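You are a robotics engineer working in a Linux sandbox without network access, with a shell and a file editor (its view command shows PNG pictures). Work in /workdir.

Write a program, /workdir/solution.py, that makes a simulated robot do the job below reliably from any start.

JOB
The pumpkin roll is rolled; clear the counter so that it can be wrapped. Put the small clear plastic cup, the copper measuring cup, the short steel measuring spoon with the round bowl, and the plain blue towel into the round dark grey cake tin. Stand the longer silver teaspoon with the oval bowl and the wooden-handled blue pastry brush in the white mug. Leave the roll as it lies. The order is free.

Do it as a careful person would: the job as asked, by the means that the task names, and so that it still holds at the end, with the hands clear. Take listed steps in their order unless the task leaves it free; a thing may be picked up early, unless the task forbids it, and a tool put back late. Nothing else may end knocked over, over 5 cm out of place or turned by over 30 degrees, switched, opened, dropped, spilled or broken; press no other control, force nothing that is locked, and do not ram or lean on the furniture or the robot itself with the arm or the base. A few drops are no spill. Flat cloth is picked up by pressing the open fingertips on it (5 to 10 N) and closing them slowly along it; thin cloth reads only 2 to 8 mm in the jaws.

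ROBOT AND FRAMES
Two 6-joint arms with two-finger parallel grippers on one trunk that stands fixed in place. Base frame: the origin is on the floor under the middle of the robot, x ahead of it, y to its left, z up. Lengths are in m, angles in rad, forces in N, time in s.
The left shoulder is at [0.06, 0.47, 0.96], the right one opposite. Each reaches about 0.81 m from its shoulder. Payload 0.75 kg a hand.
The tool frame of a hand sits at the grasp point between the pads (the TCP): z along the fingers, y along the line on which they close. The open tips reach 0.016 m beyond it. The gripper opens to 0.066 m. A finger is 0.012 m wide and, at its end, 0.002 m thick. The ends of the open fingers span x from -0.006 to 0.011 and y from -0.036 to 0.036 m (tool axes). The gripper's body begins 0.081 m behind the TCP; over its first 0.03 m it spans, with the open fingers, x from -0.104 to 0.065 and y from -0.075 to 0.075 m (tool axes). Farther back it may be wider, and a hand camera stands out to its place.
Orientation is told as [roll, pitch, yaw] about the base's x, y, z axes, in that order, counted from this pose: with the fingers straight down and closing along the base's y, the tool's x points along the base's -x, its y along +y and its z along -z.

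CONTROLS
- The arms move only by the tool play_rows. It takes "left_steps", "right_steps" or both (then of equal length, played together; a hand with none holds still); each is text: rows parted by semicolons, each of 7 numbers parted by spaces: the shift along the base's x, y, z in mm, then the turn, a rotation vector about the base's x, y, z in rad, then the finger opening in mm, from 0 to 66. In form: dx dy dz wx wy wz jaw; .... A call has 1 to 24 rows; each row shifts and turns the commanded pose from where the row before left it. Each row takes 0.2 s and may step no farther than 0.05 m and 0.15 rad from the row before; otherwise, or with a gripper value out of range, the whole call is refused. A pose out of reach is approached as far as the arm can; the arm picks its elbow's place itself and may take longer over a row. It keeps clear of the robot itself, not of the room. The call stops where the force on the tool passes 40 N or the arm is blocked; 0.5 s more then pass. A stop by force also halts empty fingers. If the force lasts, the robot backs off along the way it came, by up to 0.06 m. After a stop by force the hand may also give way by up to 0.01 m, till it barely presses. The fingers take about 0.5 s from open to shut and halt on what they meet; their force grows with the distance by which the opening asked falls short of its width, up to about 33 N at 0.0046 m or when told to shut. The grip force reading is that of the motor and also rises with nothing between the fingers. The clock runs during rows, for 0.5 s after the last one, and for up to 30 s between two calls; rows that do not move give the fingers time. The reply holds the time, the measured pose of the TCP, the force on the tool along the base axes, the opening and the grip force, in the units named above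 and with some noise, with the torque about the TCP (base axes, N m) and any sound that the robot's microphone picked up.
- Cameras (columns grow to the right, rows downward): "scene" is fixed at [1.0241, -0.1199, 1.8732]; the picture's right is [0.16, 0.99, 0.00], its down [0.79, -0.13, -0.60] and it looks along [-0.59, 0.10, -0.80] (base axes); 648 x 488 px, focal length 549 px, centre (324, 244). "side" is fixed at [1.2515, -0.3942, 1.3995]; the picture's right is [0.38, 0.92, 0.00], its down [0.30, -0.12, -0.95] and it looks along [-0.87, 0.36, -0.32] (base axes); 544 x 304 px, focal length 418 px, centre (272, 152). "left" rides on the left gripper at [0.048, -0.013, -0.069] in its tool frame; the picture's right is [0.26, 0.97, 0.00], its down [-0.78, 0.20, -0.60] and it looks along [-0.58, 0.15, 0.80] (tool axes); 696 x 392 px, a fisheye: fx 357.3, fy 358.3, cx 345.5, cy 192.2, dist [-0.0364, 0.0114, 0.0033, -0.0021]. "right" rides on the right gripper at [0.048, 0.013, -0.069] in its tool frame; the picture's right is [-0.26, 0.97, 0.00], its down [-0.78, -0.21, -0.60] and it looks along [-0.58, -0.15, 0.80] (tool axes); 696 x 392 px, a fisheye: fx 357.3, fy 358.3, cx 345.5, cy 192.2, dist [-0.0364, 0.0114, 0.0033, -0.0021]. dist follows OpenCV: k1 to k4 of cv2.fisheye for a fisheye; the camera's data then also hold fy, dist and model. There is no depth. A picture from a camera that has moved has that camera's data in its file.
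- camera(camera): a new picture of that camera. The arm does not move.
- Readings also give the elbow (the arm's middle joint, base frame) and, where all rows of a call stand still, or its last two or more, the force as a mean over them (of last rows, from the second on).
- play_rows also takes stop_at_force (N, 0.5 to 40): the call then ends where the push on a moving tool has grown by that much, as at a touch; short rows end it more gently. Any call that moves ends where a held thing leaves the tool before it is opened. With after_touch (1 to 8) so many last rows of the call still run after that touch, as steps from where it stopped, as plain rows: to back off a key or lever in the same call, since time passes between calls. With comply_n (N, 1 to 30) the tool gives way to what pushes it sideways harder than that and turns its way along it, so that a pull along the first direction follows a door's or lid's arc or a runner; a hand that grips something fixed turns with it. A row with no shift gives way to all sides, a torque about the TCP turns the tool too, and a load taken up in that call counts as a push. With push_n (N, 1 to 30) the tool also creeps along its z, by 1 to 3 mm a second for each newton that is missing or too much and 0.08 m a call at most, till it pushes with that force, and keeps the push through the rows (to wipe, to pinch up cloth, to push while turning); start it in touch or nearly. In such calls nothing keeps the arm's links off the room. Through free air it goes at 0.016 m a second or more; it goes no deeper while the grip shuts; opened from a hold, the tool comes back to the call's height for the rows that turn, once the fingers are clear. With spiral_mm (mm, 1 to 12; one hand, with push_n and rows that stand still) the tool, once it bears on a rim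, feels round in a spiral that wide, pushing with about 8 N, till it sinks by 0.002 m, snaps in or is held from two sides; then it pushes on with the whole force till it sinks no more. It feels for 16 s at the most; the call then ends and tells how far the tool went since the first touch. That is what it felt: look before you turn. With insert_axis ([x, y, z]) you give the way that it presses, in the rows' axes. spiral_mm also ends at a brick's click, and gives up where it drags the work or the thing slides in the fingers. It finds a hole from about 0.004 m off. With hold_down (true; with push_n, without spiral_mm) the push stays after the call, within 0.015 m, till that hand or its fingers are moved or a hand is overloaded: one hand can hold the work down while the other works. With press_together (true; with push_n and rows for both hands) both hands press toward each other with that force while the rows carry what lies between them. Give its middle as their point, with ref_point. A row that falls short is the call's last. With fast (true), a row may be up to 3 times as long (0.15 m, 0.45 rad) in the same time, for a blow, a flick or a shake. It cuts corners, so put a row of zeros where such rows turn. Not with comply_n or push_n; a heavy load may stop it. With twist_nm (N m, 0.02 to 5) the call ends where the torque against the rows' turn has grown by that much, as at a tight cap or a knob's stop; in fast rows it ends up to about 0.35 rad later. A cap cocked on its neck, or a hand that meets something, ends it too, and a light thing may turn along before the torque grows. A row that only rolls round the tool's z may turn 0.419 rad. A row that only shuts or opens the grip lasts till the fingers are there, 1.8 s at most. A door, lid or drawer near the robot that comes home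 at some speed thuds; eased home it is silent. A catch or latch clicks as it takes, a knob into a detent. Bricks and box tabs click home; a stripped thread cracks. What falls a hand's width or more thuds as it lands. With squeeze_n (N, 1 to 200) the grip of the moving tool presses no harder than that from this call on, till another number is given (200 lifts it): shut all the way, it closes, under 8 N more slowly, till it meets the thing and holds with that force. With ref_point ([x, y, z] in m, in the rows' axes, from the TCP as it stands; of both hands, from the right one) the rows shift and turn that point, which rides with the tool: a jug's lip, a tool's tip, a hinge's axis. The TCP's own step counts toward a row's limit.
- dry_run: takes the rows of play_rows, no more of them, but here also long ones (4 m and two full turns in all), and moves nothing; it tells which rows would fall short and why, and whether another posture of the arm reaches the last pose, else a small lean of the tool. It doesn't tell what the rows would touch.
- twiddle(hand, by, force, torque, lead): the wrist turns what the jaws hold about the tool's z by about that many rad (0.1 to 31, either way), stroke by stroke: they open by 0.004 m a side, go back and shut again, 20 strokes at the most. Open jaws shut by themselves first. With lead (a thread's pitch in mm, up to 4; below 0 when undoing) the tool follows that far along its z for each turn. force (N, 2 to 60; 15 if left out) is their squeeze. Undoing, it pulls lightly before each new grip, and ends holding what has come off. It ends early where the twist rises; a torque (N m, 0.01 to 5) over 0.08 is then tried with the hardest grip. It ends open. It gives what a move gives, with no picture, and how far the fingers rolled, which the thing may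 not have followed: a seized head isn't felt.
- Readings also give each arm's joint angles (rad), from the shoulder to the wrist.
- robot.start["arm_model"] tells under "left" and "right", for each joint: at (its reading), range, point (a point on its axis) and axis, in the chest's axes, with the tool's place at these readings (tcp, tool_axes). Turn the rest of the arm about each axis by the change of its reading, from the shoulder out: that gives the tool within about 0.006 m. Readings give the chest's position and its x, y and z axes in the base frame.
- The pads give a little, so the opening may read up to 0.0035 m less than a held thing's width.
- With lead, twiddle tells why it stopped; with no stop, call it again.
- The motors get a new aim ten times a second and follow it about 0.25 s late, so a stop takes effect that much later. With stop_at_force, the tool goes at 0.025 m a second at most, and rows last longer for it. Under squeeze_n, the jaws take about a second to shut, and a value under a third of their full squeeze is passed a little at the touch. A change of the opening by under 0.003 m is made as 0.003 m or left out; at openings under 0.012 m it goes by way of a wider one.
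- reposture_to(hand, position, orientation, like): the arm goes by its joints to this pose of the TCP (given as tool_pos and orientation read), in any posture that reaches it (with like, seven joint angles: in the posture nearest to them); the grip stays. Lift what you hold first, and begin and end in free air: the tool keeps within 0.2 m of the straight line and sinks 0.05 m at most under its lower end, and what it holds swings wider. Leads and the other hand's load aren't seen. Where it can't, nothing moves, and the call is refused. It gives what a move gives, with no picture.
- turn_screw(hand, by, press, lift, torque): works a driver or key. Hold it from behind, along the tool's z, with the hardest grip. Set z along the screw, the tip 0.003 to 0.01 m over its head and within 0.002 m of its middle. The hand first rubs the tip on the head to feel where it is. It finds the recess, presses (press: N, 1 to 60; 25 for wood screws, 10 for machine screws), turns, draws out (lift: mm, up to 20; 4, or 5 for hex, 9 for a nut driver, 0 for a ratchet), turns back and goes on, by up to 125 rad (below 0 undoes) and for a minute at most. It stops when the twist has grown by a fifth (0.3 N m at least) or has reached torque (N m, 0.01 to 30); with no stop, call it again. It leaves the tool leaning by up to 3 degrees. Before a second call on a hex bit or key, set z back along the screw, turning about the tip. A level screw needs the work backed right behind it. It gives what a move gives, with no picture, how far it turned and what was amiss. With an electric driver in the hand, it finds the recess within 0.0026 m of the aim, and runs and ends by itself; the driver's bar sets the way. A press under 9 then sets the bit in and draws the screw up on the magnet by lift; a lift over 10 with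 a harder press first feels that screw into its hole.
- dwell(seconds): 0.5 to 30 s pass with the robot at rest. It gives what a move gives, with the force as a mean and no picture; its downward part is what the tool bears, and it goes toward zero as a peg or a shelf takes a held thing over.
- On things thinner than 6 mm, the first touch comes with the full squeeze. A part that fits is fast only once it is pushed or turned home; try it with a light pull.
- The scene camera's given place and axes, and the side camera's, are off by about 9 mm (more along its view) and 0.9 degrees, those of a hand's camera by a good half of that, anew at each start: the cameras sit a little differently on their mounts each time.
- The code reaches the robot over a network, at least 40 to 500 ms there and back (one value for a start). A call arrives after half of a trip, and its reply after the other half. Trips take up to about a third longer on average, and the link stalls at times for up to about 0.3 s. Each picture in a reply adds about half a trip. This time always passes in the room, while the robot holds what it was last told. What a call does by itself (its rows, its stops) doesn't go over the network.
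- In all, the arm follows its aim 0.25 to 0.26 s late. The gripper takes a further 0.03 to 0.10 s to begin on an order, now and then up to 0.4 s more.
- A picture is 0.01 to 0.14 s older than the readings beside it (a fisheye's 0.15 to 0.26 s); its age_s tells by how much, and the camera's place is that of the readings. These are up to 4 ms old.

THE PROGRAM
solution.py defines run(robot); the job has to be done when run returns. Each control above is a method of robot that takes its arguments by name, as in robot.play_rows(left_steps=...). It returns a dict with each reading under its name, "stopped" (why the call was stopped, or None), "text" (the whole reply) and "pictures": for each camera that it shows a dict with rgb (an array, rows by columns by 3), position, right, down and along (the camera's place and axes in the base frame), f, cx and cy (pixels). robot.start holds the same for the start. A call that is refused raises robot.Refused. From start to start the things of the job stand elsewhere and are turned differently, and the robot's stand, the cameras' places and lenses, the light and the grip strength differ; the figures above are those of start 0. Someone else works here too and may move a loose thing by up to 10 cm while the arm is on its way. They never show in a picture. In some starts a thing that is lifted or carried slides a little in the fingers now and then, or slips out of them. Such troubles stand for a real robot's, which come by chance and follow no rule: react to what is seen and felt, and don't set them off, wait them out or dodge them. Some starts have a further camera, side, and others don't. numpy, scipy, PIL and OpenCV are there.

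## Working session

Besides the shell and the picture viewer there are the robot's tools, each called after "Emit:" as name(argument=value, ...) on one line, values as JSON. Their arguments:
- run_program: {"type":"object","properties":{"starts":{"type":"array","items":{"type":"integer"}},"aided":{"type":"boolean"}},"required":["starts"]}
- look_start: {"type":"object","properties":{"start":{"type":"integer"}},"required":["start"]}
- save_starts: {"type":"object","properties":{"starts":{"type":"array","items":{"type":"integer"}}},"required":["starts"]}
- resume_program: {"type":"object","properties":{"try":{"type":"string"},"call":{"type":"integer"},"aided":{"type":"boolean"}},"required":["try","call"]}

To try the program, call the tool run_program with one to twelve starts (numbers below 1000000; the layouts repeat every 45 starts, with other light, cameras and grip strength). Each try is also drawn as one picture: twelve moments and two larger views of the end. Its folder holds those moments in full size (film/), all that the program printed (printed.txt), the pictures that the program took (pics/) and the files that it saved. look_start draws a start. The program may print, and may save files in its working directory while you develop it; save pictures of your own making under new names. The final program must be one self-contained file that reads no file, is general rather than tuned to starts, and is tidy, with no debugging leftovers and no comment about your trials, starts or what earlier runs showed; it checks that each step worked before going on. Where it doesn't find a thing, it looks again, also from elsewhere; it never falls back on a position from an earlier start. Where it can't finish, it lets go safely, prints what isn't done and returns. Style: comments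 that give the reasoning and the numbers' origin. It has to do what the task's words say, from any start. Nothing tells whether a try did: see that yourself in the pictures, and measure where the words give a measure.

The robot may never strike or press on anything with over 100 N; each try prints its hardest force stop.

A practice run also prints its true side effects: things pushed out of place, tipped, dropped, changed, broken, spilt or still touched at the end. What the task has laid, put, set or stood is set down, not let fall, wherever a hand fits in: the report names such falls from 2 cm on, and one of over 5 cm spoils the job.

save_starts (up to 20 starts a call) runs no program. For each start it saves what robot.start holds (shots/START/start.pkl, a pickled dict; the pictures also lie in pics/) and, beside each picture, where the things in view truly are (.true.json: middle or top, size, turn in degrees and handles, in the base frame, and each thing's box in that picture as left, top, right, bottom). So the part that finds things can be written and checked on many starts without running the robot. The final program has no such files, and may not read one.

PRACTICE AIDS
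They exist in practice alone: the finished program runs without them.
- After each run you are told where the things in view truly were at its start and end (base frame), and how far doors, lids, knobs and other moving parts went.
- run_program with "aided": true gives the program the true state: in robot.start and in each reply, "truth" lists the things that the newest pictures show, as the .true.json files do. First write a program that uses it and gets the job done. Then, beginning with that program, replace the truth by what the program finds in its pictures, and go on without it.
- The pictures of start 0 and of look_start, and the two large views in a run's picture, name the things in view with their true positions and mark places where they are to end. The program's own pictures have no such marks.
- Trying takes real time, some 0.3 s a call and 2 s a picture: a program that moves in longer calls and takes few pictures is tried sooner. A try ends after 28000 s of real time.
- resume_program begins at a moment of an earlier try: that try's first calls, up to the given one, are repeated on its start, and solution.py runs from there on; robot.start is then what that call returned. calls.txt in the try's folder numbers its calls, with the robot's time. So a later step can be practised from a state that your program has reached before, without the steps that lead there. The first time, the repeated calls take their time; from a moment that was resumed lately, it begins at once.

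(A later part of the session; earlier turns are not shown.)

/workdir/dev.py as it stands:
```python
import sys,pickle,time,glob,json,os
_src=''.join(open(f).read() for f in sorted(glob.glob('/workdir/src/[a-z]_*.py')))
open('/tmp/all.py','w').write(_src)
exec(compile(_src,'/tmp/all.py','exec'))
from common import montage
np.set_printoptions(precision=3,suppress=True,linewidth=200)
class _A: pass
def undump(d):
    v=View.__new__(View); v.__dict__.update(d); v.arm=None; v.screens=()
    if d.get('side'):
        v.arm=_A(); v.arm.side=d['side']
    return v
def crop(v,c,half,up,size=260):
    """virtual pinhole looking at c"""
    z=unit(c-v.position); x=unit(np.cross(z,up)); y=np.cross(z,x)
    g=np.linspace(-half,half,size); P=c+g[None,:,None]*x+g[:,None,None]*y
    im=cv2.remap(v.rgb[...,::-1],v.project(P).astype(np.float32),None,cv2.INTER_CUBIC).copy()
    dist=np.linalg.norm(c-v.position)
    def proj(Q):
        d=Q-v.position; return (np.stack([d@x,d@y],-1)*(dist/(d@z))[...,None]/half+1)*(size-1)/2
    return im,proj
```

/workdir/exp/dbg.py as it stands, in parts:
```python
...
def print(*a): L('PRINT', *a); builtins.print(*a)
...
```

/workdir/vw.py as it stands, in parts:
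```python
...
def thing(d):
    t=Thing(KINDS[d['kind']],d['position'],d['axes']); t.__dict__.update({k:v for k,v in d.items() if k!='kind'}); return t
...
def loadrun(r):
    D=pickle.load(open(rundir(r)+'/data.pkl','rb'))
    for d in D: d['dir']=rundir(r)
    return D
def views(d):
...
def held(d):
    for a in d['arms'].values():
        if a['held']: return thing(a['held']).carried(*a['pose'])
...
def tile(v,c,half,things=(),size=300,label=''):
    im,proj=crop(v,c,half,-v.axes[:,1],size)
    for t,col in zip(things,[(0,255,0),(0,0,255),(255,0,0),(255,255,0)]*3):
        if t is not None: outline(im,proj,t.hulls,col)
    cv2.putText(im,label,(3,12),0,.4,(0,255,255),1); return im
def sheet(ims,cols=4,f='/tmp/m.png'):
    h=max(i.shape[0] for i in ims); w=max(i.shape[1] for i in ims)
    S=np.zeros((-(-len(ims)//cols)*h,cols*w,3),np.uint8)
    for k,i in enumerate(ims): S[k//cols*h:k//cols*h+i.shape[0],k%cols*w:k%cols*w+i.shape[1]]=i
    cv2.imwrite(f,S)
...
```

Emit:
run_program(starts=[0,3], aided=true)

```text
start 0: the program ran to its end; ended at 532 s after 302 calls; force stops 0; side effects: none; picture: runs/014_start0/film.png
truly, at the start (base frame, m): small clear cup middle [0.595, 0.117, 0.936], turned 132.0 degrees; cake tin middle [0.505, 0.3, 0.947], turned 90.0 degrees; copper measuring cup middle [0.618, 0.079, 0.925], turned 78.0 degrees; steel measuring spoon middle [0.5, 0.134, 0.917], turned 90.0 degrees; plain tea towel middle [0.519, 0.51, 0.912], its own corners [[0.621, 0.429, 0.91], [0.622, 0.435, 0.912], [0.614, 0.433, 0.914], [0.612, 0.431, 0.916]], 26% lying open; teaspoon middle [0.4, 0.08, 0.917], turned -180.0 degrees; mug middle [0.61, -0.032, 0.957], turned -171.0 degrees; pastry brush middle [0.43, 0.01, 0.916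], turned 180.0 degrees; dial middle [0.56, -0.31, 0.958], turned to 0.0 degrees (shut 0.0, open 355.0); kitchen timer middle [0.56, -0.31, 0.927], turned 100.0 degrees; stand mixer speed dial middle [0.625, -0.667, 1.198], turned to 0.0 degrees (shut 0.0, open 120.0); kitchen scale middle [0.64, -0.46, 0.919], turned 90.0 degrees; left sink cover middle [0.62, 0.307, 0.903], turned 90.0 degrees
truly, at the end (base frame, m): small clear cup middle [0.572, 0.267, 0.935], turned -173.0 degrees; cake tin middle [0.505, 0.3, 0.947], turned 90.0 degrees; copper measuring cup middle [0.594, 0.1, 0.925], turned 92.0 degrees; steel measuring spoon middle [0.528, 0.322, 0.921], turned 19.0 degrees; plain tea towel middle [0.519, 0.51, 0.912], its own corners [[0.621, 0.429, 0.91], [0.622, 0.435, 0.912], [0.614, 0.433, 0.914], [0.612, 0.431, 0.916]], 26% lying open; teaspoon middle [0.615, -0.041, 0.978], turned 76.0 degrees; mug middle [0.61, -0.032, 0.957], turned -171.0 degrees; pastry brush middle [0.605, -0.01, 1.005], turned 156.0 degrees; dial middle [0.56, -0.31, 0.958], turned to 0.0 degrees (shut 0.0, open 355.0); pill vial cap middle [0.75, -0.25, 0.984], turned 90.0 degrees; kitchen timer middle [0.56, -0.31, 0.927], turned 100.0 degrees; left sink cover middle [0.62, 0.307, 0.903], turned 90.0 degrees; red pill vial middle [0.75, -0.25, 0.949], turned 90.0 degrees; water bottle cap middle [0.85, -0.25, 1.105], turned 90.0 degrees; water bottle middle [0.85, -0.25, 1.009], turned 90.0 degrees; stand mixer speed dial middle [0.625, -0.667, 1.198], turned to 0.0 degrees (shut 0.0, open 120.0)
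truly, parts that move: dial turns from 0 (shut) to 355 (open) degrees: 0 at the start, 0 to 0 on the way, 0 at the end; stand mixer speed dial turns from 0 (shut) to 120 (open) degrees: 0 at the start, 0 to 0 on the way, 0 at the end; kitchen scale tare button slides from 0 (shut) to 2 (open) mm: -0 at the start, -0 to -0 on the way, -0 at the end
the left arm stopped: stopped in row 4 (left hand): the held thing left the tool; the commanded pose is now the measured one
the left arm stopped: stopped in row 5 (left hand): the held thing left the tool; the commanded pose is now the measured one
the left arm stopped: stopped in row 5 (left hand): the held thing left the tool; the commanded pose is now the measured one
no free way for the left arm
no free way for the left arm
no free way for the left arm
no free way for the left arm
no free way for the left arm
no free way for the left arm
no free way for the left arm
CRASH

start 3: the program ran to its end; ended at 530 s after 297 calls; force stops 1, the hardest at 40 N; side effects: none; picture: runs/014_start3/film.png
truly, at the start (base frame, m): small clear cup middle [0.545, 0.117, 0.936], turned 132.0 degrees; cake tin middle [0.455, 0.3, 0.947], turned 90.0 degrees; copper measuring cup middle [0.568, 0.079, 0.925], turned 78.0 degrees; steel measuring spoon middle [0.45, 0.134, 0.917], turned 90.0 degrees; plain tea towel middle [0.469, 0.51, 0.912], its own corners [[0.571, 0.429, 0.91], [0.572, 0.435, 0.912], [0.564, 0.433, 0.914], [0.562, 0.431, 0.916]], 26% lying open; teaspoon middle [0.359, 0.113, 0.917], turned -112.0 degrees; mug middle [0.572, -0.135, 0.957], turned -143.0 degrees; pastry brush middle [0.38, 0.01, 0.916], turned 180.0 degrees; dial middle [0.51, -0.31, 0.958], turned to 0.0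 degrees (shut 0.0, open 355.0); stand mixer speed dial middle [0.575, -0.667, 1.198], turned to 0.0 degrees (shut 0.0, open 120.0); kitchen timer middle [0.51, -0.31, 0.927], turned 100.0 degrees; kitchen scale middle [0.59, -0.46, 0.919], turned 90.0 degrees; left sink cover middle [0.57, 0.307, 0.903], turned 90.0 degrees; stand mixer head middle [0.649, -0.74, 1.196], turned to -0.0 degrees (shut 0.0, open 50.0); kitchen scale tare button middle [0.676, -0.405, 0.929], slid to -0.0 (shut 0.0, open 0.002)
truly, at the end (base frame, m): small clear cup middle [0.521, 0.286, 0.936], turned -146.0 degrees; cake tin middle [0.455, 0.3, 0.947], turned 90.0 degrees; copper measuring cup middle [0.46, 0.345, 0.929], turned -158.0 degrees; steel measuring spoon middle [0.431, 0.262, 0.917], turned -20.0 degrees; plain tea towel middle [0.465, 0.296, 0.942], its own corners [[0.542, 0.317, 0.919], [0.548, 0.319, 0.927], [0.549, 0.314, 0.934], [0.55, 0.309, 0.936]], 11% lying open; teaspoon middle [0.572, -0.103, 0.983], turned -45.0 degrees; mug middle [0.572, -0.135, 0.957], turned -143.0 degrees; pastry brush middle [0.561, -0.111, 1.004], turned 156.0 degrees; dial middle [0.51, -0.31, 0.958], turned to 0.0 degrees (shut 0.0, open 355.0); kitchen timer middle [0.51, -0.31, 0.927], turned 100.0 degrees; stand mixer speed dial middle [0.575, -0.667, 1.198], turned to 0.0 degrees (shut 0.0, open 120.0); pumpkin roll middle [0.48, 0.681, 0.945]; kitchen scale middle [0.59, -0.46, 0.919], turned 90.0 degrees; left sink cover middle [0.57, 0.307, 0.903], turned 90.0 degrees; right sink cover middle [0.57, 0.603, 0.903], turned 90.0 degrees
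truly, parts that move: dial turns from 0 (shut) to 355 (open) degrees: 0 at the start, 0 to 0 on the way, 0 at the end; stand mixer speed dial turns from 0 (shut) to 120 (open) degrees: 0 at the start, 0 to 0 on the way, 0 at the end; stand mixer head turns from 0 (shut) to 50 (open) degrees: -0 at the start, -0 to -0 on the way, -0 at the end; kitchen scale tare button slides from 0 (shut) to 2 (open) mm: -0 at the start, -0 to -0 on the way, -0 at the end; tap lever turns from 0 (shut) to 55 (open) degrees: 0 at the start, 0 to 0 on the way, 0 at the end
the left arm stopped: stopped in row 13 (left hand): the force on the tool passed its limit at 40 N (the readings are from after the stop); the commanded pose is now the measured one
no free way for the left arm
```

```bash
cd /workdir; cat > lg.sh <<'E'
#!/bin/sh
# lg.sh RUN [pattern to drop]
grep -v "${2:-search 15\|locate \| check }" /workdir/runs/$1*/out.txt | sed "s/{'yaw': /y/; s/, 'tilt': / t/; s/}//; s/  */ /g; s/stopped in row/row/; s/; the commanded pose is now the measured one//" | cut -c1-${3:-200}
E
chmod +x lg.sh; ./lg.sh 014_start0; echo; ./lg.sh 014_start3
```

```text
[ 48 89s] calibrate True 15 9s
[ 48 89s] === stow clear cup
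[ 55 128s] search 3 clear cup [588. 120. 929.7] yaw 263 rest 5 sc 0.57 seen 1.90 ['0.14'] TRUE@55 [595. 117. 936.] y132.0 t79 1s
[ 55 128s] direct 5.4 ('left', 'tilt 24 cost 3.6 open 66', 'x 0.000', 'drop', 'tilt 13 cost 1.7 open 60') 1s
[ 62 140s] reach miss [-0.3 1.2 1.2] turn [ 0.1 -0.2 -0.1] F [ 2. -1. 6.]
[ 65 144s] shut opening 46.7 grip 5.4
[ 66 147s] lifted opening 46.4
[ 68 148s] drop tilt 15 cost 1.7 open 60 [537.7 264.5 943.8] lean 17 end -1
[ 72 156s] reach miss [ 0.7 -0. 1.4] turn [0. 0. 0.1] F [2.1 0.5 6.5]
[ 72 156s] let go at opening 46.4
[ 79 164s] search 2 clear cup [534. 267. 933.6] yaw 294 rest 4 sc 0.35 seen 1.18 ['0.18', '0.15'] TRUE@79 [542. 260. 940.] y147.0 t79 2s
[ 79 164s] === stow copper cup
[ 86 177s] search 3 copper cup [611.5 71. 925. ] yaw 79 rest 0 sc 0.60 seen 2.16 [] TRUE@86 [618. 79. 925.] y78.0 t180 1s
[ 86 177s] direct 3.5 ('left', 'tilt 43 cost 1.4 open 66', 'x 0.000', 'drop', 'tilt 19 cost 2.2 open 66') 1s
[ 93 190s] reach miss [-1.2 -1.9 4. ] turn [-0.1 0.1 -0.2] F [ 2.7 -1.8 5.4]
[ 96 193s] shut opening 50.5 grip 14.7
[ 97 195s] STOPPED row 4 (left hand): the held thing left the tool time: 195.1 left_tool_pos: [0.6118, 0.0638, 0.9631] left_orientation: [0.108, -0.749, -1.072] left_force: [-5.3, 2.4, -3.1] left_ft_t
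[ 97 195s] PRINT the left arm stopped: row 4 (left hand): the held thing left the tool
[ 98 196s] === stow copper cup
[101 201s] search 1 copper cup [607.5 75.5 932.5] yaw 156 rest 5 sc 0.42 seen 0.39 ['0.17', '0.14'] TRUE@101 [611. 85. 925.] y84.0 t180 1s
[109 216s] search 3 copper cup [605.5 77.5 925. ] yaw 84 rest 0 sc 0.63 seen 2.15 [] TRUE@109 [611. 85. 925.] y84.0 t180 1s
[109 216s] direct 3.6 ('left', 'tilt 43 cost 1.4 open 66', 'x 0.000', 'drop', 'tilt 19 cost 2.2 open 66') 1s
[116 230s] reach miss [ 1.3 1.3 -0.2] turn [ 0. -0.1 0.4] F [ 3. -1. 6.]
[119 233s] shut opening 52.4 grip 19.0
[120 235s] STOPPED row 5 (left hand): the held thing left the tool time: 234.9 left_tool_pos: [0.6058, 0.0718, 0.9627] left_orientation: [0.105, -0.752, -1.014] left_force: [5.5, -4.1, 2.9] left_ft_to
[120 235s] PRINT the left arm stopped: row 5 (left hand): the held thing left the tool
[121 236s] === stow copper cup
[124 241s] search 1 copper cup [601. 86. 932.5] yaw 158 rest 5 sc 0.42 seen 0.39 ['0.16', '0.13'] TRUE@124 [604. 96. 925.] y90.0 t180 1s
[131 253s] search 3 copper cup [598. 87.5 925. ] yaw 88 rest 0 sc 0.66 seen 2.14 [] TRUE@131 [604. 96. 925.] y90.0 t180 1s
[131 253s] direct 3.5 ('left', 'tilt 38 cost 1.3 open 66', 'x 0.000', 'drop', 'tilt 15 cost 2.2 open 66') 1s
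[139 270s] reach miss [-1.4 -1.9 0.6] turn [ 0. 0.4 -0.3] F [ 0.7 -0.5 5. ]
[142 273s] shut opening 53.6 grip 17.6
[143 276s] STOPPED row 5 (left hand): the held thing left the tool time: 275.6 left_tool_pos: [0.5985, 0.0791, 0.9698] left_orientation: [0.087, -0.681, -0.89] left_force: [1.4, -1.8, -0.5] left_ft_to
[143 276s] PRINT the left arm stopped: row 5 (left hand): the held thing left the tool
[144 277s] === stow measuring spoon
[152 289s] search 3 measuring spoon [495.5 110. 921.2] yaw 94 rest 1 sc 0.45 seen 2.12 ['0.24', '0.19'] TRUE@152 [500. 134. 917.] y90.0 t0 1s
[154 295s] search 1 copper cup [588. 92. 925.] yaw 91 rest 0 sc 0.42 seen 0.38 ['0.16', '0.14'] TRUE@154 [594. 100. 925.] y92.0 t180 1s
[161 307s] search 3 copper cup [589. 91.5 925. ] yaw 91 rest 0 sc 0.65 seen 2.07 [] TRUE@161 [594. 100. 925.] y92.0 t180 1s
[161 307s] direct 3.5 ('left', 'tilt 1 cost 1.1 open 28', 'x 0.033', 'drop', 'tilt 0 cost 2.4 open 20') 1s
[168 318s] reach miss [ 1.8 -1.2 4.5] turn [-0.3 -0.8 0.2] F [ 9.2 -6.7 -2.6]
[171 321s] shut opening 7.6 grip 32.9
[172 323s] lifted opening 7.6
[174 324s] drop tilt 0 cost 2.1 open 20 [532.9 326.1 935.7] lean 78 end 1
[179 331s] reach miss [ 0.7 -0.7 -0.7] turn [-0.2 -0. -0. ] F [ 5.5 -4.7 8.2]
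[179 331s] let go at opening 7.6
[181 334s] PRINT no free way for the left arm
[182 336s] === stow measuring spoon
[189 343s] search 3 measuring spoon [496. 110. 917.] yaw 96 rest 0 sc 0.55 seen 2.10 ['0.23', '0.07'] TRUE@189 [499. 133. 917.] y95.0 t0 1s
[189 343s] direct 3.6 ('left', 'tilt 4 cost 1.2 open 28', 'x 0.033', 'drop', 'tilt 1 cost 2.4 open 20') 1s
[196 355s] reach miss [ 0.5 -0.1 0.2] turn [-0.2 0.1 0. ] F [12.4 -9. 16.4]
[199 357s] shut opening 6.1 grip 33.2
[200 359s] lifted opening 6.1
[202 361s] drop tilt 0 cost 2.2 open 20 [531.1 326.2 935.1] lean 85 end 1
[206 370s] reach miss [ 1.5 -0.4 -2.1] turn [-0. 0.3 0.2] F [ 3.4 -1.8 6.5]
[206 370s] let go at opening 6.1
[213 378s] search 2 measuring spoon [570.5 251.5 921. ] yaw 160 rest 2 sc 0.30 seen 0.52 ['0.21', '0.18'] TRUE@213 [528. 322. 921.] y19.0 t0 1s
[213 378s] === stow teaspoon
[220 389s] search 3 teaspoon [348. 80.5 914.5] yaw 0 rest 0 sc 0.46 seen 2.09 ['0.23'] TRUE@220 [400. 80. 917.] y-180.0 t0 1s
[220 389s] direct 4.5 ('left', 'tilt 6 cost 0.8 open 27', 'x 0.080', 'drop', 'tilt 86 cost 3.7 open 23') 1s
[227 401s] reach miss [1.1 0.2 3. ] turn [0. 0. 0.1] F [ 2.4 -1.9 5.7]
[230 404s] shut opening 6.8 grip 33.2
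[231 406s] lifted opening 6.8
[233 407s] drop tilt 86 cost 3.0 open 23 [ 598.2 -28.1 1029.9] lean 19 end 1
[242 424s] in hand teaspoon [ 608.4 -29.3 1049.1] sc 0.46 seen 0.95 shift [-0.9 0. -3.3] turn [ 0. 0.9 -0. ] TRUE@242 [ 604. -43. 1094.] y55.0 t79 0s
[242 424s] drop tilt 85 cost 2.9 open 23 [ 599.9 -30.5 1030.2] lean 19 end 1
[245 430s] reach miss [ 0.2 0.5 -0.3] turn [0.1 0.2 0. ] F [-7.4 4.8 3.9]
[245 430s] let go at opening 7.2
[251 437s] standing teaspoon [619.1 -28.1 939.6] sc 0.21 seen 0.87 az 246 foot -20 [609.5 -48.2 975.9] TRUE@251 [620. -41. 978.] y81.0 t68 1s
[251 437s] === stow pastry brush
[260 460s] search 3 pastry brush [349.5 10. 915.5] yaw 0 rest 0 sc 0.47 seen 2.12 [] TRUE@260 [430. 10. 916.] y180.0 t0 1s
[260 460s] direct 5.4 ('left', 'tilt 34 cost 0.9 open 44', 'x 0.055', 'drop', 'tilt 78 cost 4.5 open 40') 3s
[267 475s] reach miss [-1. -0.5 0.5] turn [-0.1 -0.1 -0.1] F [ 0.9 -5.3 10. ]
[270 478s] shut opening 21.7 grip 33.6
[271 480s] lifted opening 21.7
[273 482s] drop tilt 80 cost 4.3 open 40 [ 587.1 -4.7 1033.6] lean 26 end -1
[283 500s] in hand pastry brush [ 554.9 19.9 1186.9] sc 0.42 seen 0.84 shift [-2.3 0. 1.2] turn [ 0. 0.9 -0. ] TRUE@283 [ 590. 2. 1123.] y149.0 t114 1s
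[283 500s] drop tilt 80 cost 4.3 open 40 [ 587.4 -5.4 1034.5] lean 25 end -1
[286 507s] reach miss [0.5 1.2 0.2] turn [ 0.1 -0. -0. ] F [-1. -0.6 4.1]
[286 507s] let go at opening 21.7
[292 513s] standing pastry brush [ 562.1 7.8 1065.1] sc 0.29 seen 0.77 az 151 foot -30 [ 591.2 -8. 1019.6] TRUE@292 [ 605. -10. 1005.] y156.0 t123 2s
[292 513s] === stow copper cup
[294 521s] search 1 copper cup [588. 92. 925.] yaw 91 rest 0 sc 0.42 seen 0.38 [] TRUE@294 [594. 100. 925.] y92.0 t180 0s
[294 521s] PRINT no free way for the left arm
[294 521s] === stow copper cup
[295 521s] search 1 copper cup [588. 92. 925.] yaw 91 rest 0 sc 0.42 seen 0.38 [] TRUE@295 [594. 100. 925.] y92.0 t180 0s
[295 521s] PRINT no free way for the left arm
[295 521s] === stow copper cup
[296 521s] search 1 copper cup [588. 92. 925.] yaw 91 rest 0 sc 0.42 seen 0.38 [] TRUE@296 [594. 100. 925.] y92.0 t180 0s
[296 521s] PRINT no free way for the left arm
[296 521s] === towel
[297 521s] pinch up the towel left tilt 0 cost 0.1 open 66 [517.4 513.7 936. ]
[298 527s] PRINT no free way for the left arm
[298 527s] === towel
[299 527s] pinch up the towel left tilt 0 cost 0.1 open 66 [517.3 513.7 936. ]
[300 530s] PRINT no free way for the left arm
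[300 530s] === towel
[301 530s] pinch up the towel left tilt 0 cost 0.1 open 66 [517.4 513.7 936. ]
[302 532s] PRINT no free way for the left arm
[302 532s] Traceback (most recent call last):
 File "solution.py", line 1950, in run
 try: job.work()
 ~~~~~~~~^^
 File "solution.py", line 1871, in work
 self.park()
 ~~~~~~~~~^^
 File "solution.py", line 1453, in park
 self.move(arm, arm.solve(PARKING[arm.side], DOWN))
 ~~~~~~~~~^^^^^^^^^^^^^^^^^^^^^^^^^^^^^^^^^^^^^^^^^
 File "solution.py", line 1447, in move
 arm.follow(route(arm, goal, self.room(arm)))
 ~~~~~^^^^^^^^^^^^^^^^^^^^^^^^^^^
 File "solution.py", line 1086, in route
 raise NoWay('no free way for the %s arm' % arm.side)
<run_path>.NoWay: no free way for the left arm

[302 532s] PRINT CRASH
[302 532s] done cpu 92

[ 49 87s] calibrate True 15 9s
[ 49 87s] === stow clear cup
[ 57 132s] search 3 clear cup [547. 121. 929.6] yaw 266 rest 6 sc 0.51 seen 1.91 ['0.07'] TRUE@57 [545. 117. 936.] y132.0 t79 1s
[ 57 132s] direct 4.4 ('left', 'tilt 18 cost 2.8 open 66', 'x 0.000', 'drop', 'tilt 14 cost 1.7 open 61') 1s
[ 59 139s] STOPPED row 13 (left hand): the force on the tool passed its limit at 40 N (the readings are from after the stop) time: 139.1 left_tool_pos: [0.5399, 0.1514, 1.027] left_orientation: [-0.04
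[ 59 139s] PRINT the left arm stopped: row 13 (left hand): the force on the tool passed its limit at 40 N (the readings are from after the stop)
[ 59 139s] === stow clear cup
[ 67 150s] search 3 clear cup [547.5 120. 929.7] yaw 263 rest 5 sc 0.52 seen 1.96 ['0.11', '0.03'] TRUE@67 [545. 117. 936.] y132.0 t79 1s
[ 67 150s] direct 4.0 ('left', 'tilt 15 cost 2.0 open 66', 'x 0.000', 'drop', 'tilt 13 cost 1.9 open 59') 1s
[ 74 164s] reach miss [-0. 0.1 1. ] turn [-0.1 -0.2 0.2] F [ 5.8 -4.4 7.7]
[ 77 168s] shut opening 42.8 grip 6.6
[ 78 170s] lifted opening 42.8
[ 80 172s] drop tilt 14 cost 2.4 open 59 [507.1 274.2 942. ] lean 11 end -1
[ 84 179s] reach miss [ 0.6 0.8 -0.2] turn [0.2 0.1 0.2] F [ 4. -2.9 7.1]
[ 84 179s] let go at opening 42.8
[ 91 191s] search 2 clear cup [506. 278. 933.8] yaw 309 rest 8 sc 0.26 seen 1.32 ['0.10'] TRUE@91 [504. 271. 940.] y172.0 t79 1s
[ 91 191s] === stow copper cup
[ 98 201s] search 3 copper cup [570. 72. 925.] yaw 77 rest 0 sc 0.57 seen 2.22 [] TRUE@98 [568. 79. 925.] y78.0 t180 1s
[ 98 201s] direct 3.4 ('left', 'tilt 33 cost 1.2 open 66', 'x 0.000', 'drop', 'tilt 20 cost 2.2 open 66') 1s
[105 214s] reach miss [-1.3 -1.4 -1.3] turn [ 0.3 0.2 -0.2] F [ 5.6 -3.5 7.6]
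[108 217s] shut opening 54.4 grip 19.4
[109 219s] lifted opening 54.4
[111 220s] drop tilt 20 cost 2.1 open 66 [470.4 350.9 940.8] lean 83 end -1
[115 231s] reach miss [ 0.1 -0.3 0.7] turn [-0.1 0.2 -0.2] F [ 3.3 -3.7 7.1]
[115 231s] let go at opening 54.4
[122 241s] search 2 copper cup [472. 351. 929.] yaw 203 rest 0 sc 0.30 seen 1.26 [] TRUE@122 [460. 345. 929.] y-158.0 t180 0s
[122 241s] === stow measuring spoon
[129 250s] search 3 measuring spoon [454.5 111.5 921.2] yaw 96 rest 1 sc 0.52 seen 2.13 ['0.28'] TRUE@129 [450. 134. 917.] y90.0 t0 0s
[129 250s] direct 3.4 ('left', 'tilt 3 cost 0.8 open 28', 'x 0.033', 'drop', 'tilt 0 cost 2.5 open 20') 1s
[136 261s] reach miss [ 1.9 -0.1 2.1] turn [-0.3 -0.1 0.2] F [10.2 -9.7 17.2]
[139 263s] shut opening 6.5 grip 24.6
[140 265s] lifted opening 6.5
[142 267s] drop tilt 0 cost 2.4 open 20 [444.3 258.7 935.2] lean 75 end 1
[147 274s] reach miss [ 0.2 -0.3 0.2] turn [ 0.1 0. -0.1] F [ 6.1 -6. 11.7]
[147 274s] let go at opening 6.5
[149 277s] PRINT no free way for the left arm
[150 279s] === stow measuring spoon
[157 286s] search 3 measuring spoon [454.5 111.5 917. ] yaw 96 rest 0 sc 0.59 seen 2.10 ['0.25', '0.25'] TRUE@157 [448. 134. 917.] y96.0 t0 1s
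[157 286s] search 3 teaspoon [323.5 94.5 914.5] yaw 66 rest 0 sc 0.46 seen 1.33 ['0.29', '0.05'] TRUE@157 [340. 137. 917.] y-113.0 t0 1s
[159 293s] search 1 teaspoon [325.5 99. 914.5] yaw 65 rest 0 sc 0.31 seen 0.34 ['0.23', '0.20'] TRUE@159 [340. 137. 917.] y-113.0 t0 1s
[166 303s] search 3 teaspoon [324.5 95.5 914.5] yaw 66 rest 0 sc 0.47 seen 1.99 ['0.24', '0.09'] TRUE@166 [340. 137. 917.] y-113.0 t0 1s
[166 303s] direct 3.4 ('left', 'tilt 4 cost 0.8 open 28', 'x 0.033', 'drop', 'tilt 2 cost 2.6 open 20') 1s
[173 314s] reach miss [ 0.4 -0.3 1.6] turn [-0. -0.1 0.1] F [ 4.1 -2.3 10.4]
[176 317s] shut opening 6.5 grip 25.0
[177 319s] lifted opening 6.1
[179 320s] drop tilt 2 cost 2.7 open 20 [444.9 258.2 932.3] lean 87 end 1
[183 330s] reach miss [ 1. 0.9 -0.8] turn [ 0.3 -0.2 0. ] F [ 3.4 -2.6 6.7]
[183 330s] let go at opening 6.1
[190 340s] search 2 measuring spoon [331. 322.5 921. ] yaw 281 rest 0 sc 0.29 seen 1.05 ['0.29', '0.27'] TRUE@190 [430. 262. 921.] y-20.0 t0 1s
[190 340s] === stow teaspoon
[197 350s] search 3 teaspoon [324.5 95.5 914.5] yaw 66 rest 0 sc 0.46 seen 2.00 ['0.23', '0.10'] TRUE@197 [340. 137. 917.] y-113.0 t0 1s
[197 350s] direct 5.3 ('left', 'tilt 14 cost 1.7 open 27', 'x 0.080', 'drop', 'tilt 85 cost 3.6 open 23') 1s
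[204 361s] reach miss [-0.1 -0.3 1.3] turn [ 0.1 0.1 -0. ] F [ 3.6 0.5 13.5]
[207 364s] shut opening 6.8 grip 25.0
[208 366s] lifted opening 6.8
[210 367s] drop tilt 88 cost 3.3 open 23 [ 572.9 -90. 1027.4] lean 12 end 1
[220 384s] in hand teaspoon [ 578.9 -103.3 1052.9] sc 0.40 seen 1.03 shift [-1.4 -0. -2.5] turn [-0. 2.6 0. ] TRUE@220 [ 568. -97. 1097.] y-50.0 t103 0s
[220 384s] drop tilt 87 cost 3.3 open 23 [ 572.3 -92.1 1027.5] lean 13 end 1
[223 390s] reach miss [-1.5 -1.2 0.3] turn [-0.1 -0.2 -0.3] F [-20. 18.5 4.4]
[223 390s] let go at opening 6.8
[229 398s] standing teaspoon [ 583.4 -112.6 941.5] sc 0.19 seen 0.70 az 146 foot 0 [ 571. -103.8 981.3] TRUE@229 [ 569. -103. 984.] y-39.0 t108 1s
[229 398s] === stow pastry brush
[238 417s] search 3 pastry brush [308. 11. 915.5] yaw 0 rest 0 sc 0.51 seen 2.02 ['0.00'] TRUE@238 [380. 10. 916.] y180.0 t0 1s
[238 417s] direct 4.3 ('right', 'tilt 19 cost 0.7 open 44', 'x 0.055', 'drop', 'tilt 65 cost 3.6 open 40') 3s
[246 437s] reach miss [0.6 1.2 2.4] turn [ 0.2 -0.2 0.2] F [1. 1.7 6.5]
[249 439s] shut opening 21.6 grip 24.6
[250 441s] lifted opening 21.6
[252 443s] drop tilt 61 cost 3.6 open 40 [ 560.2 -133.2 1039.3] lean 26 end -1
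[261 457s] in hand pastry brush [ 511. -109.5 1184.2] sc 0.43 seen 0.96 shift [-2. -0. 0.1] turn [-0. 0.9 -0. ] TRUE@261 [ 539. -119. 1116.] y166.0 t78 0s
[261 457s] drop tilt 60 cost 3.7 open 40 [ 559.4 -130.2 1039.2] lean 26 end -1
[264 463s] reach miss [-0.4 -0.5 0.4] turn [-0.3 -0. 0.1] F [4. 0.5 5.4]
[264 463s] let go at opening 21.6
[270 470s] standing pastry brush [ 526.9 -91. 1065.1] sc 0.27 seen 0.96 az 157 foot -30 [ 557.4 -103.8 1019.6] TRUE@270 [ 561. -111. 1004.] y156.0 t55 2s
[270 470s] === towel
[276 486s] pinch up the towel left tilt 0 cost 0.1 open 66 [473.9 512.3 936. ]
[286 512s] lower the towel into the tin left tilt 8 cost 0.4 open 35 [460.5 299.2 966.7]
[289 518s] let go at opening 6.8
[296 528s] towel cm2 [100.4 0. ] [0.465, 0.296, 0.942]
[297 530s] done cpu 83
```

View /workdir/runs/014_start3/film.png

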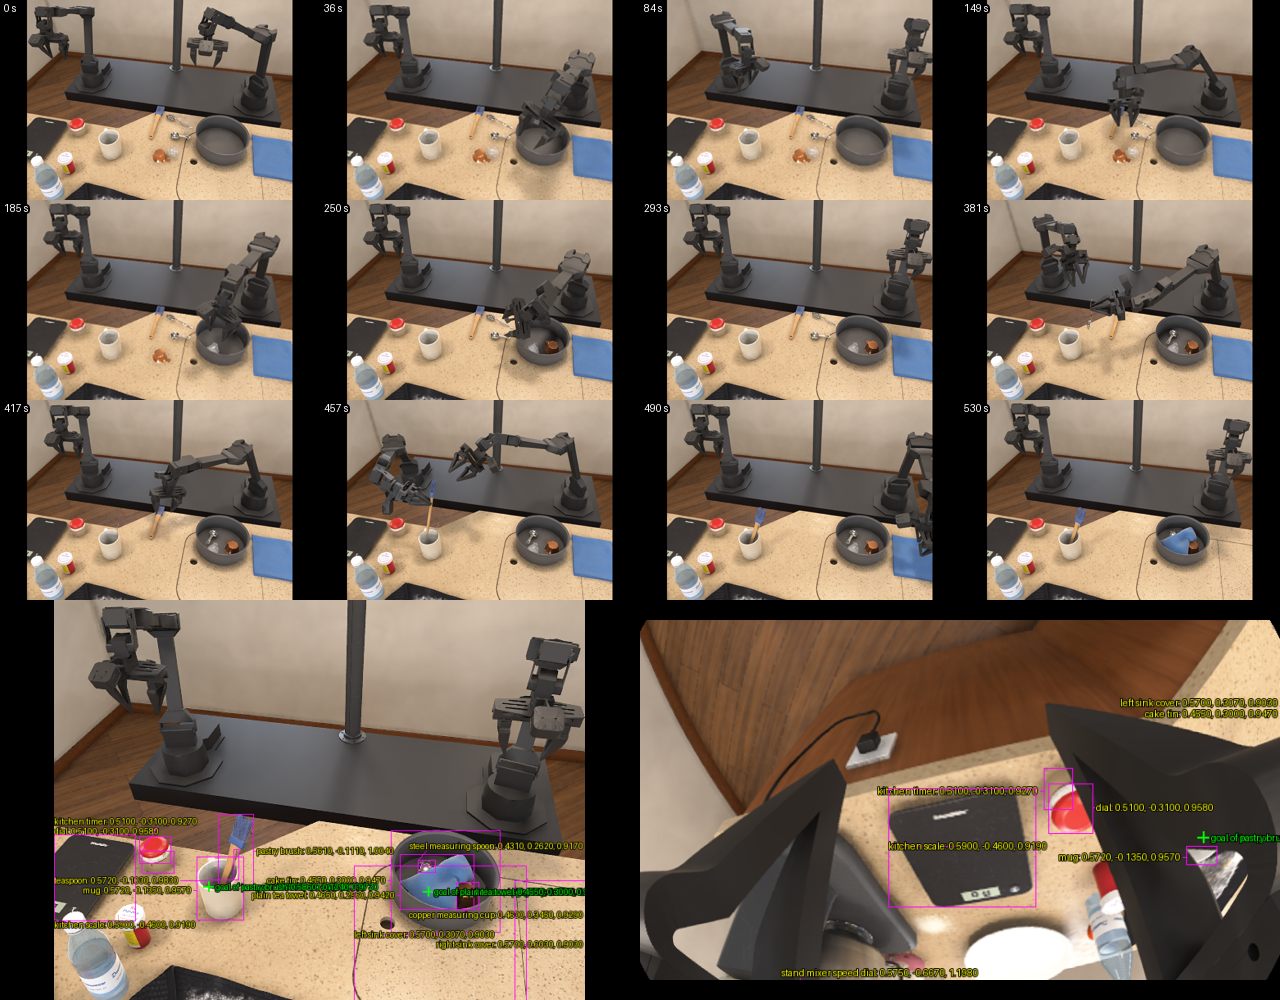

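```bash
cd /workdir && grep STOPPED runs/014_start3/out.txt | cut -c1-400; python - <<'E'
from vw import *
D=loadrun('014_start0'); print([(d['tag'],d['n']) for d in D])
ims=[]
for d in D:
    if d['n'] in (95,118,141,170,174,179,177,178,198,202) and d['tag'] in('reach','lifted','check'):
        v=views(d)[0]; a=d['arms']['left']; 
        ts=[thing(t) for k,t in d['things'].items() if k[:4]==('copp' if d['n']<150 else 'meas')] or [held(d)]
        ims.append(tile(v,a['pose'][0],.05 if v.side else .12,ts,label='%s %d'%(d['tag'],d['n'])))
sheet(ims)
E
```

```text
[ 59  139s] STOPPED stopped in row 13 (left hand): the force on the tool passed its limit at 40 N (the readings are from after the stop); the commanded pose is now the measured one time: 139.1 left_tool_pos: [0.5399, 0.1514, 1.027] left_orientation: [-0.042, -0.269, -1.061] left_force: [-1.9, 1.1, -0.8] left_ft_torque: [0.05, 0.13, 0.01] left_opening: 0.0659 left_grasp_force: 0.1 left_joint angles
[('check', 48), ('look', 55), ('check', 60), ('reach', 64), ('lifted', 68), ('check', 70), ('look', 79), ('look', 86), ('check', 91), ('reach', 95), ('look', 109), ('check', 114), ('reach', 118), ('look', 131), ('check', 137), ('reach', 141), ('look', 152), ('look', 161), ('check', 166), ('reach', 170), ('lifted', 174), ('check', 177), ('look', 189), ('check', 194), ('reach', 198), ('lifted', 202), ('check', 204), ('look', 213), ('look', 220), ('check', 225), ('reach', 229), ('lifted', 233), ('check', 238), ('held', 242), ('standing', 251), ('look', 260), ('check', 265), ('reach', 269), ('lifted', 273), ('check', 279), ('held', 283), ('standing', 292), ('look', 294), ('look', 295), ('look', 296), ('look', 297), ('check', 297), ('look', 299), ('check', 299), ('look', 301), ('check', 301)]
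```

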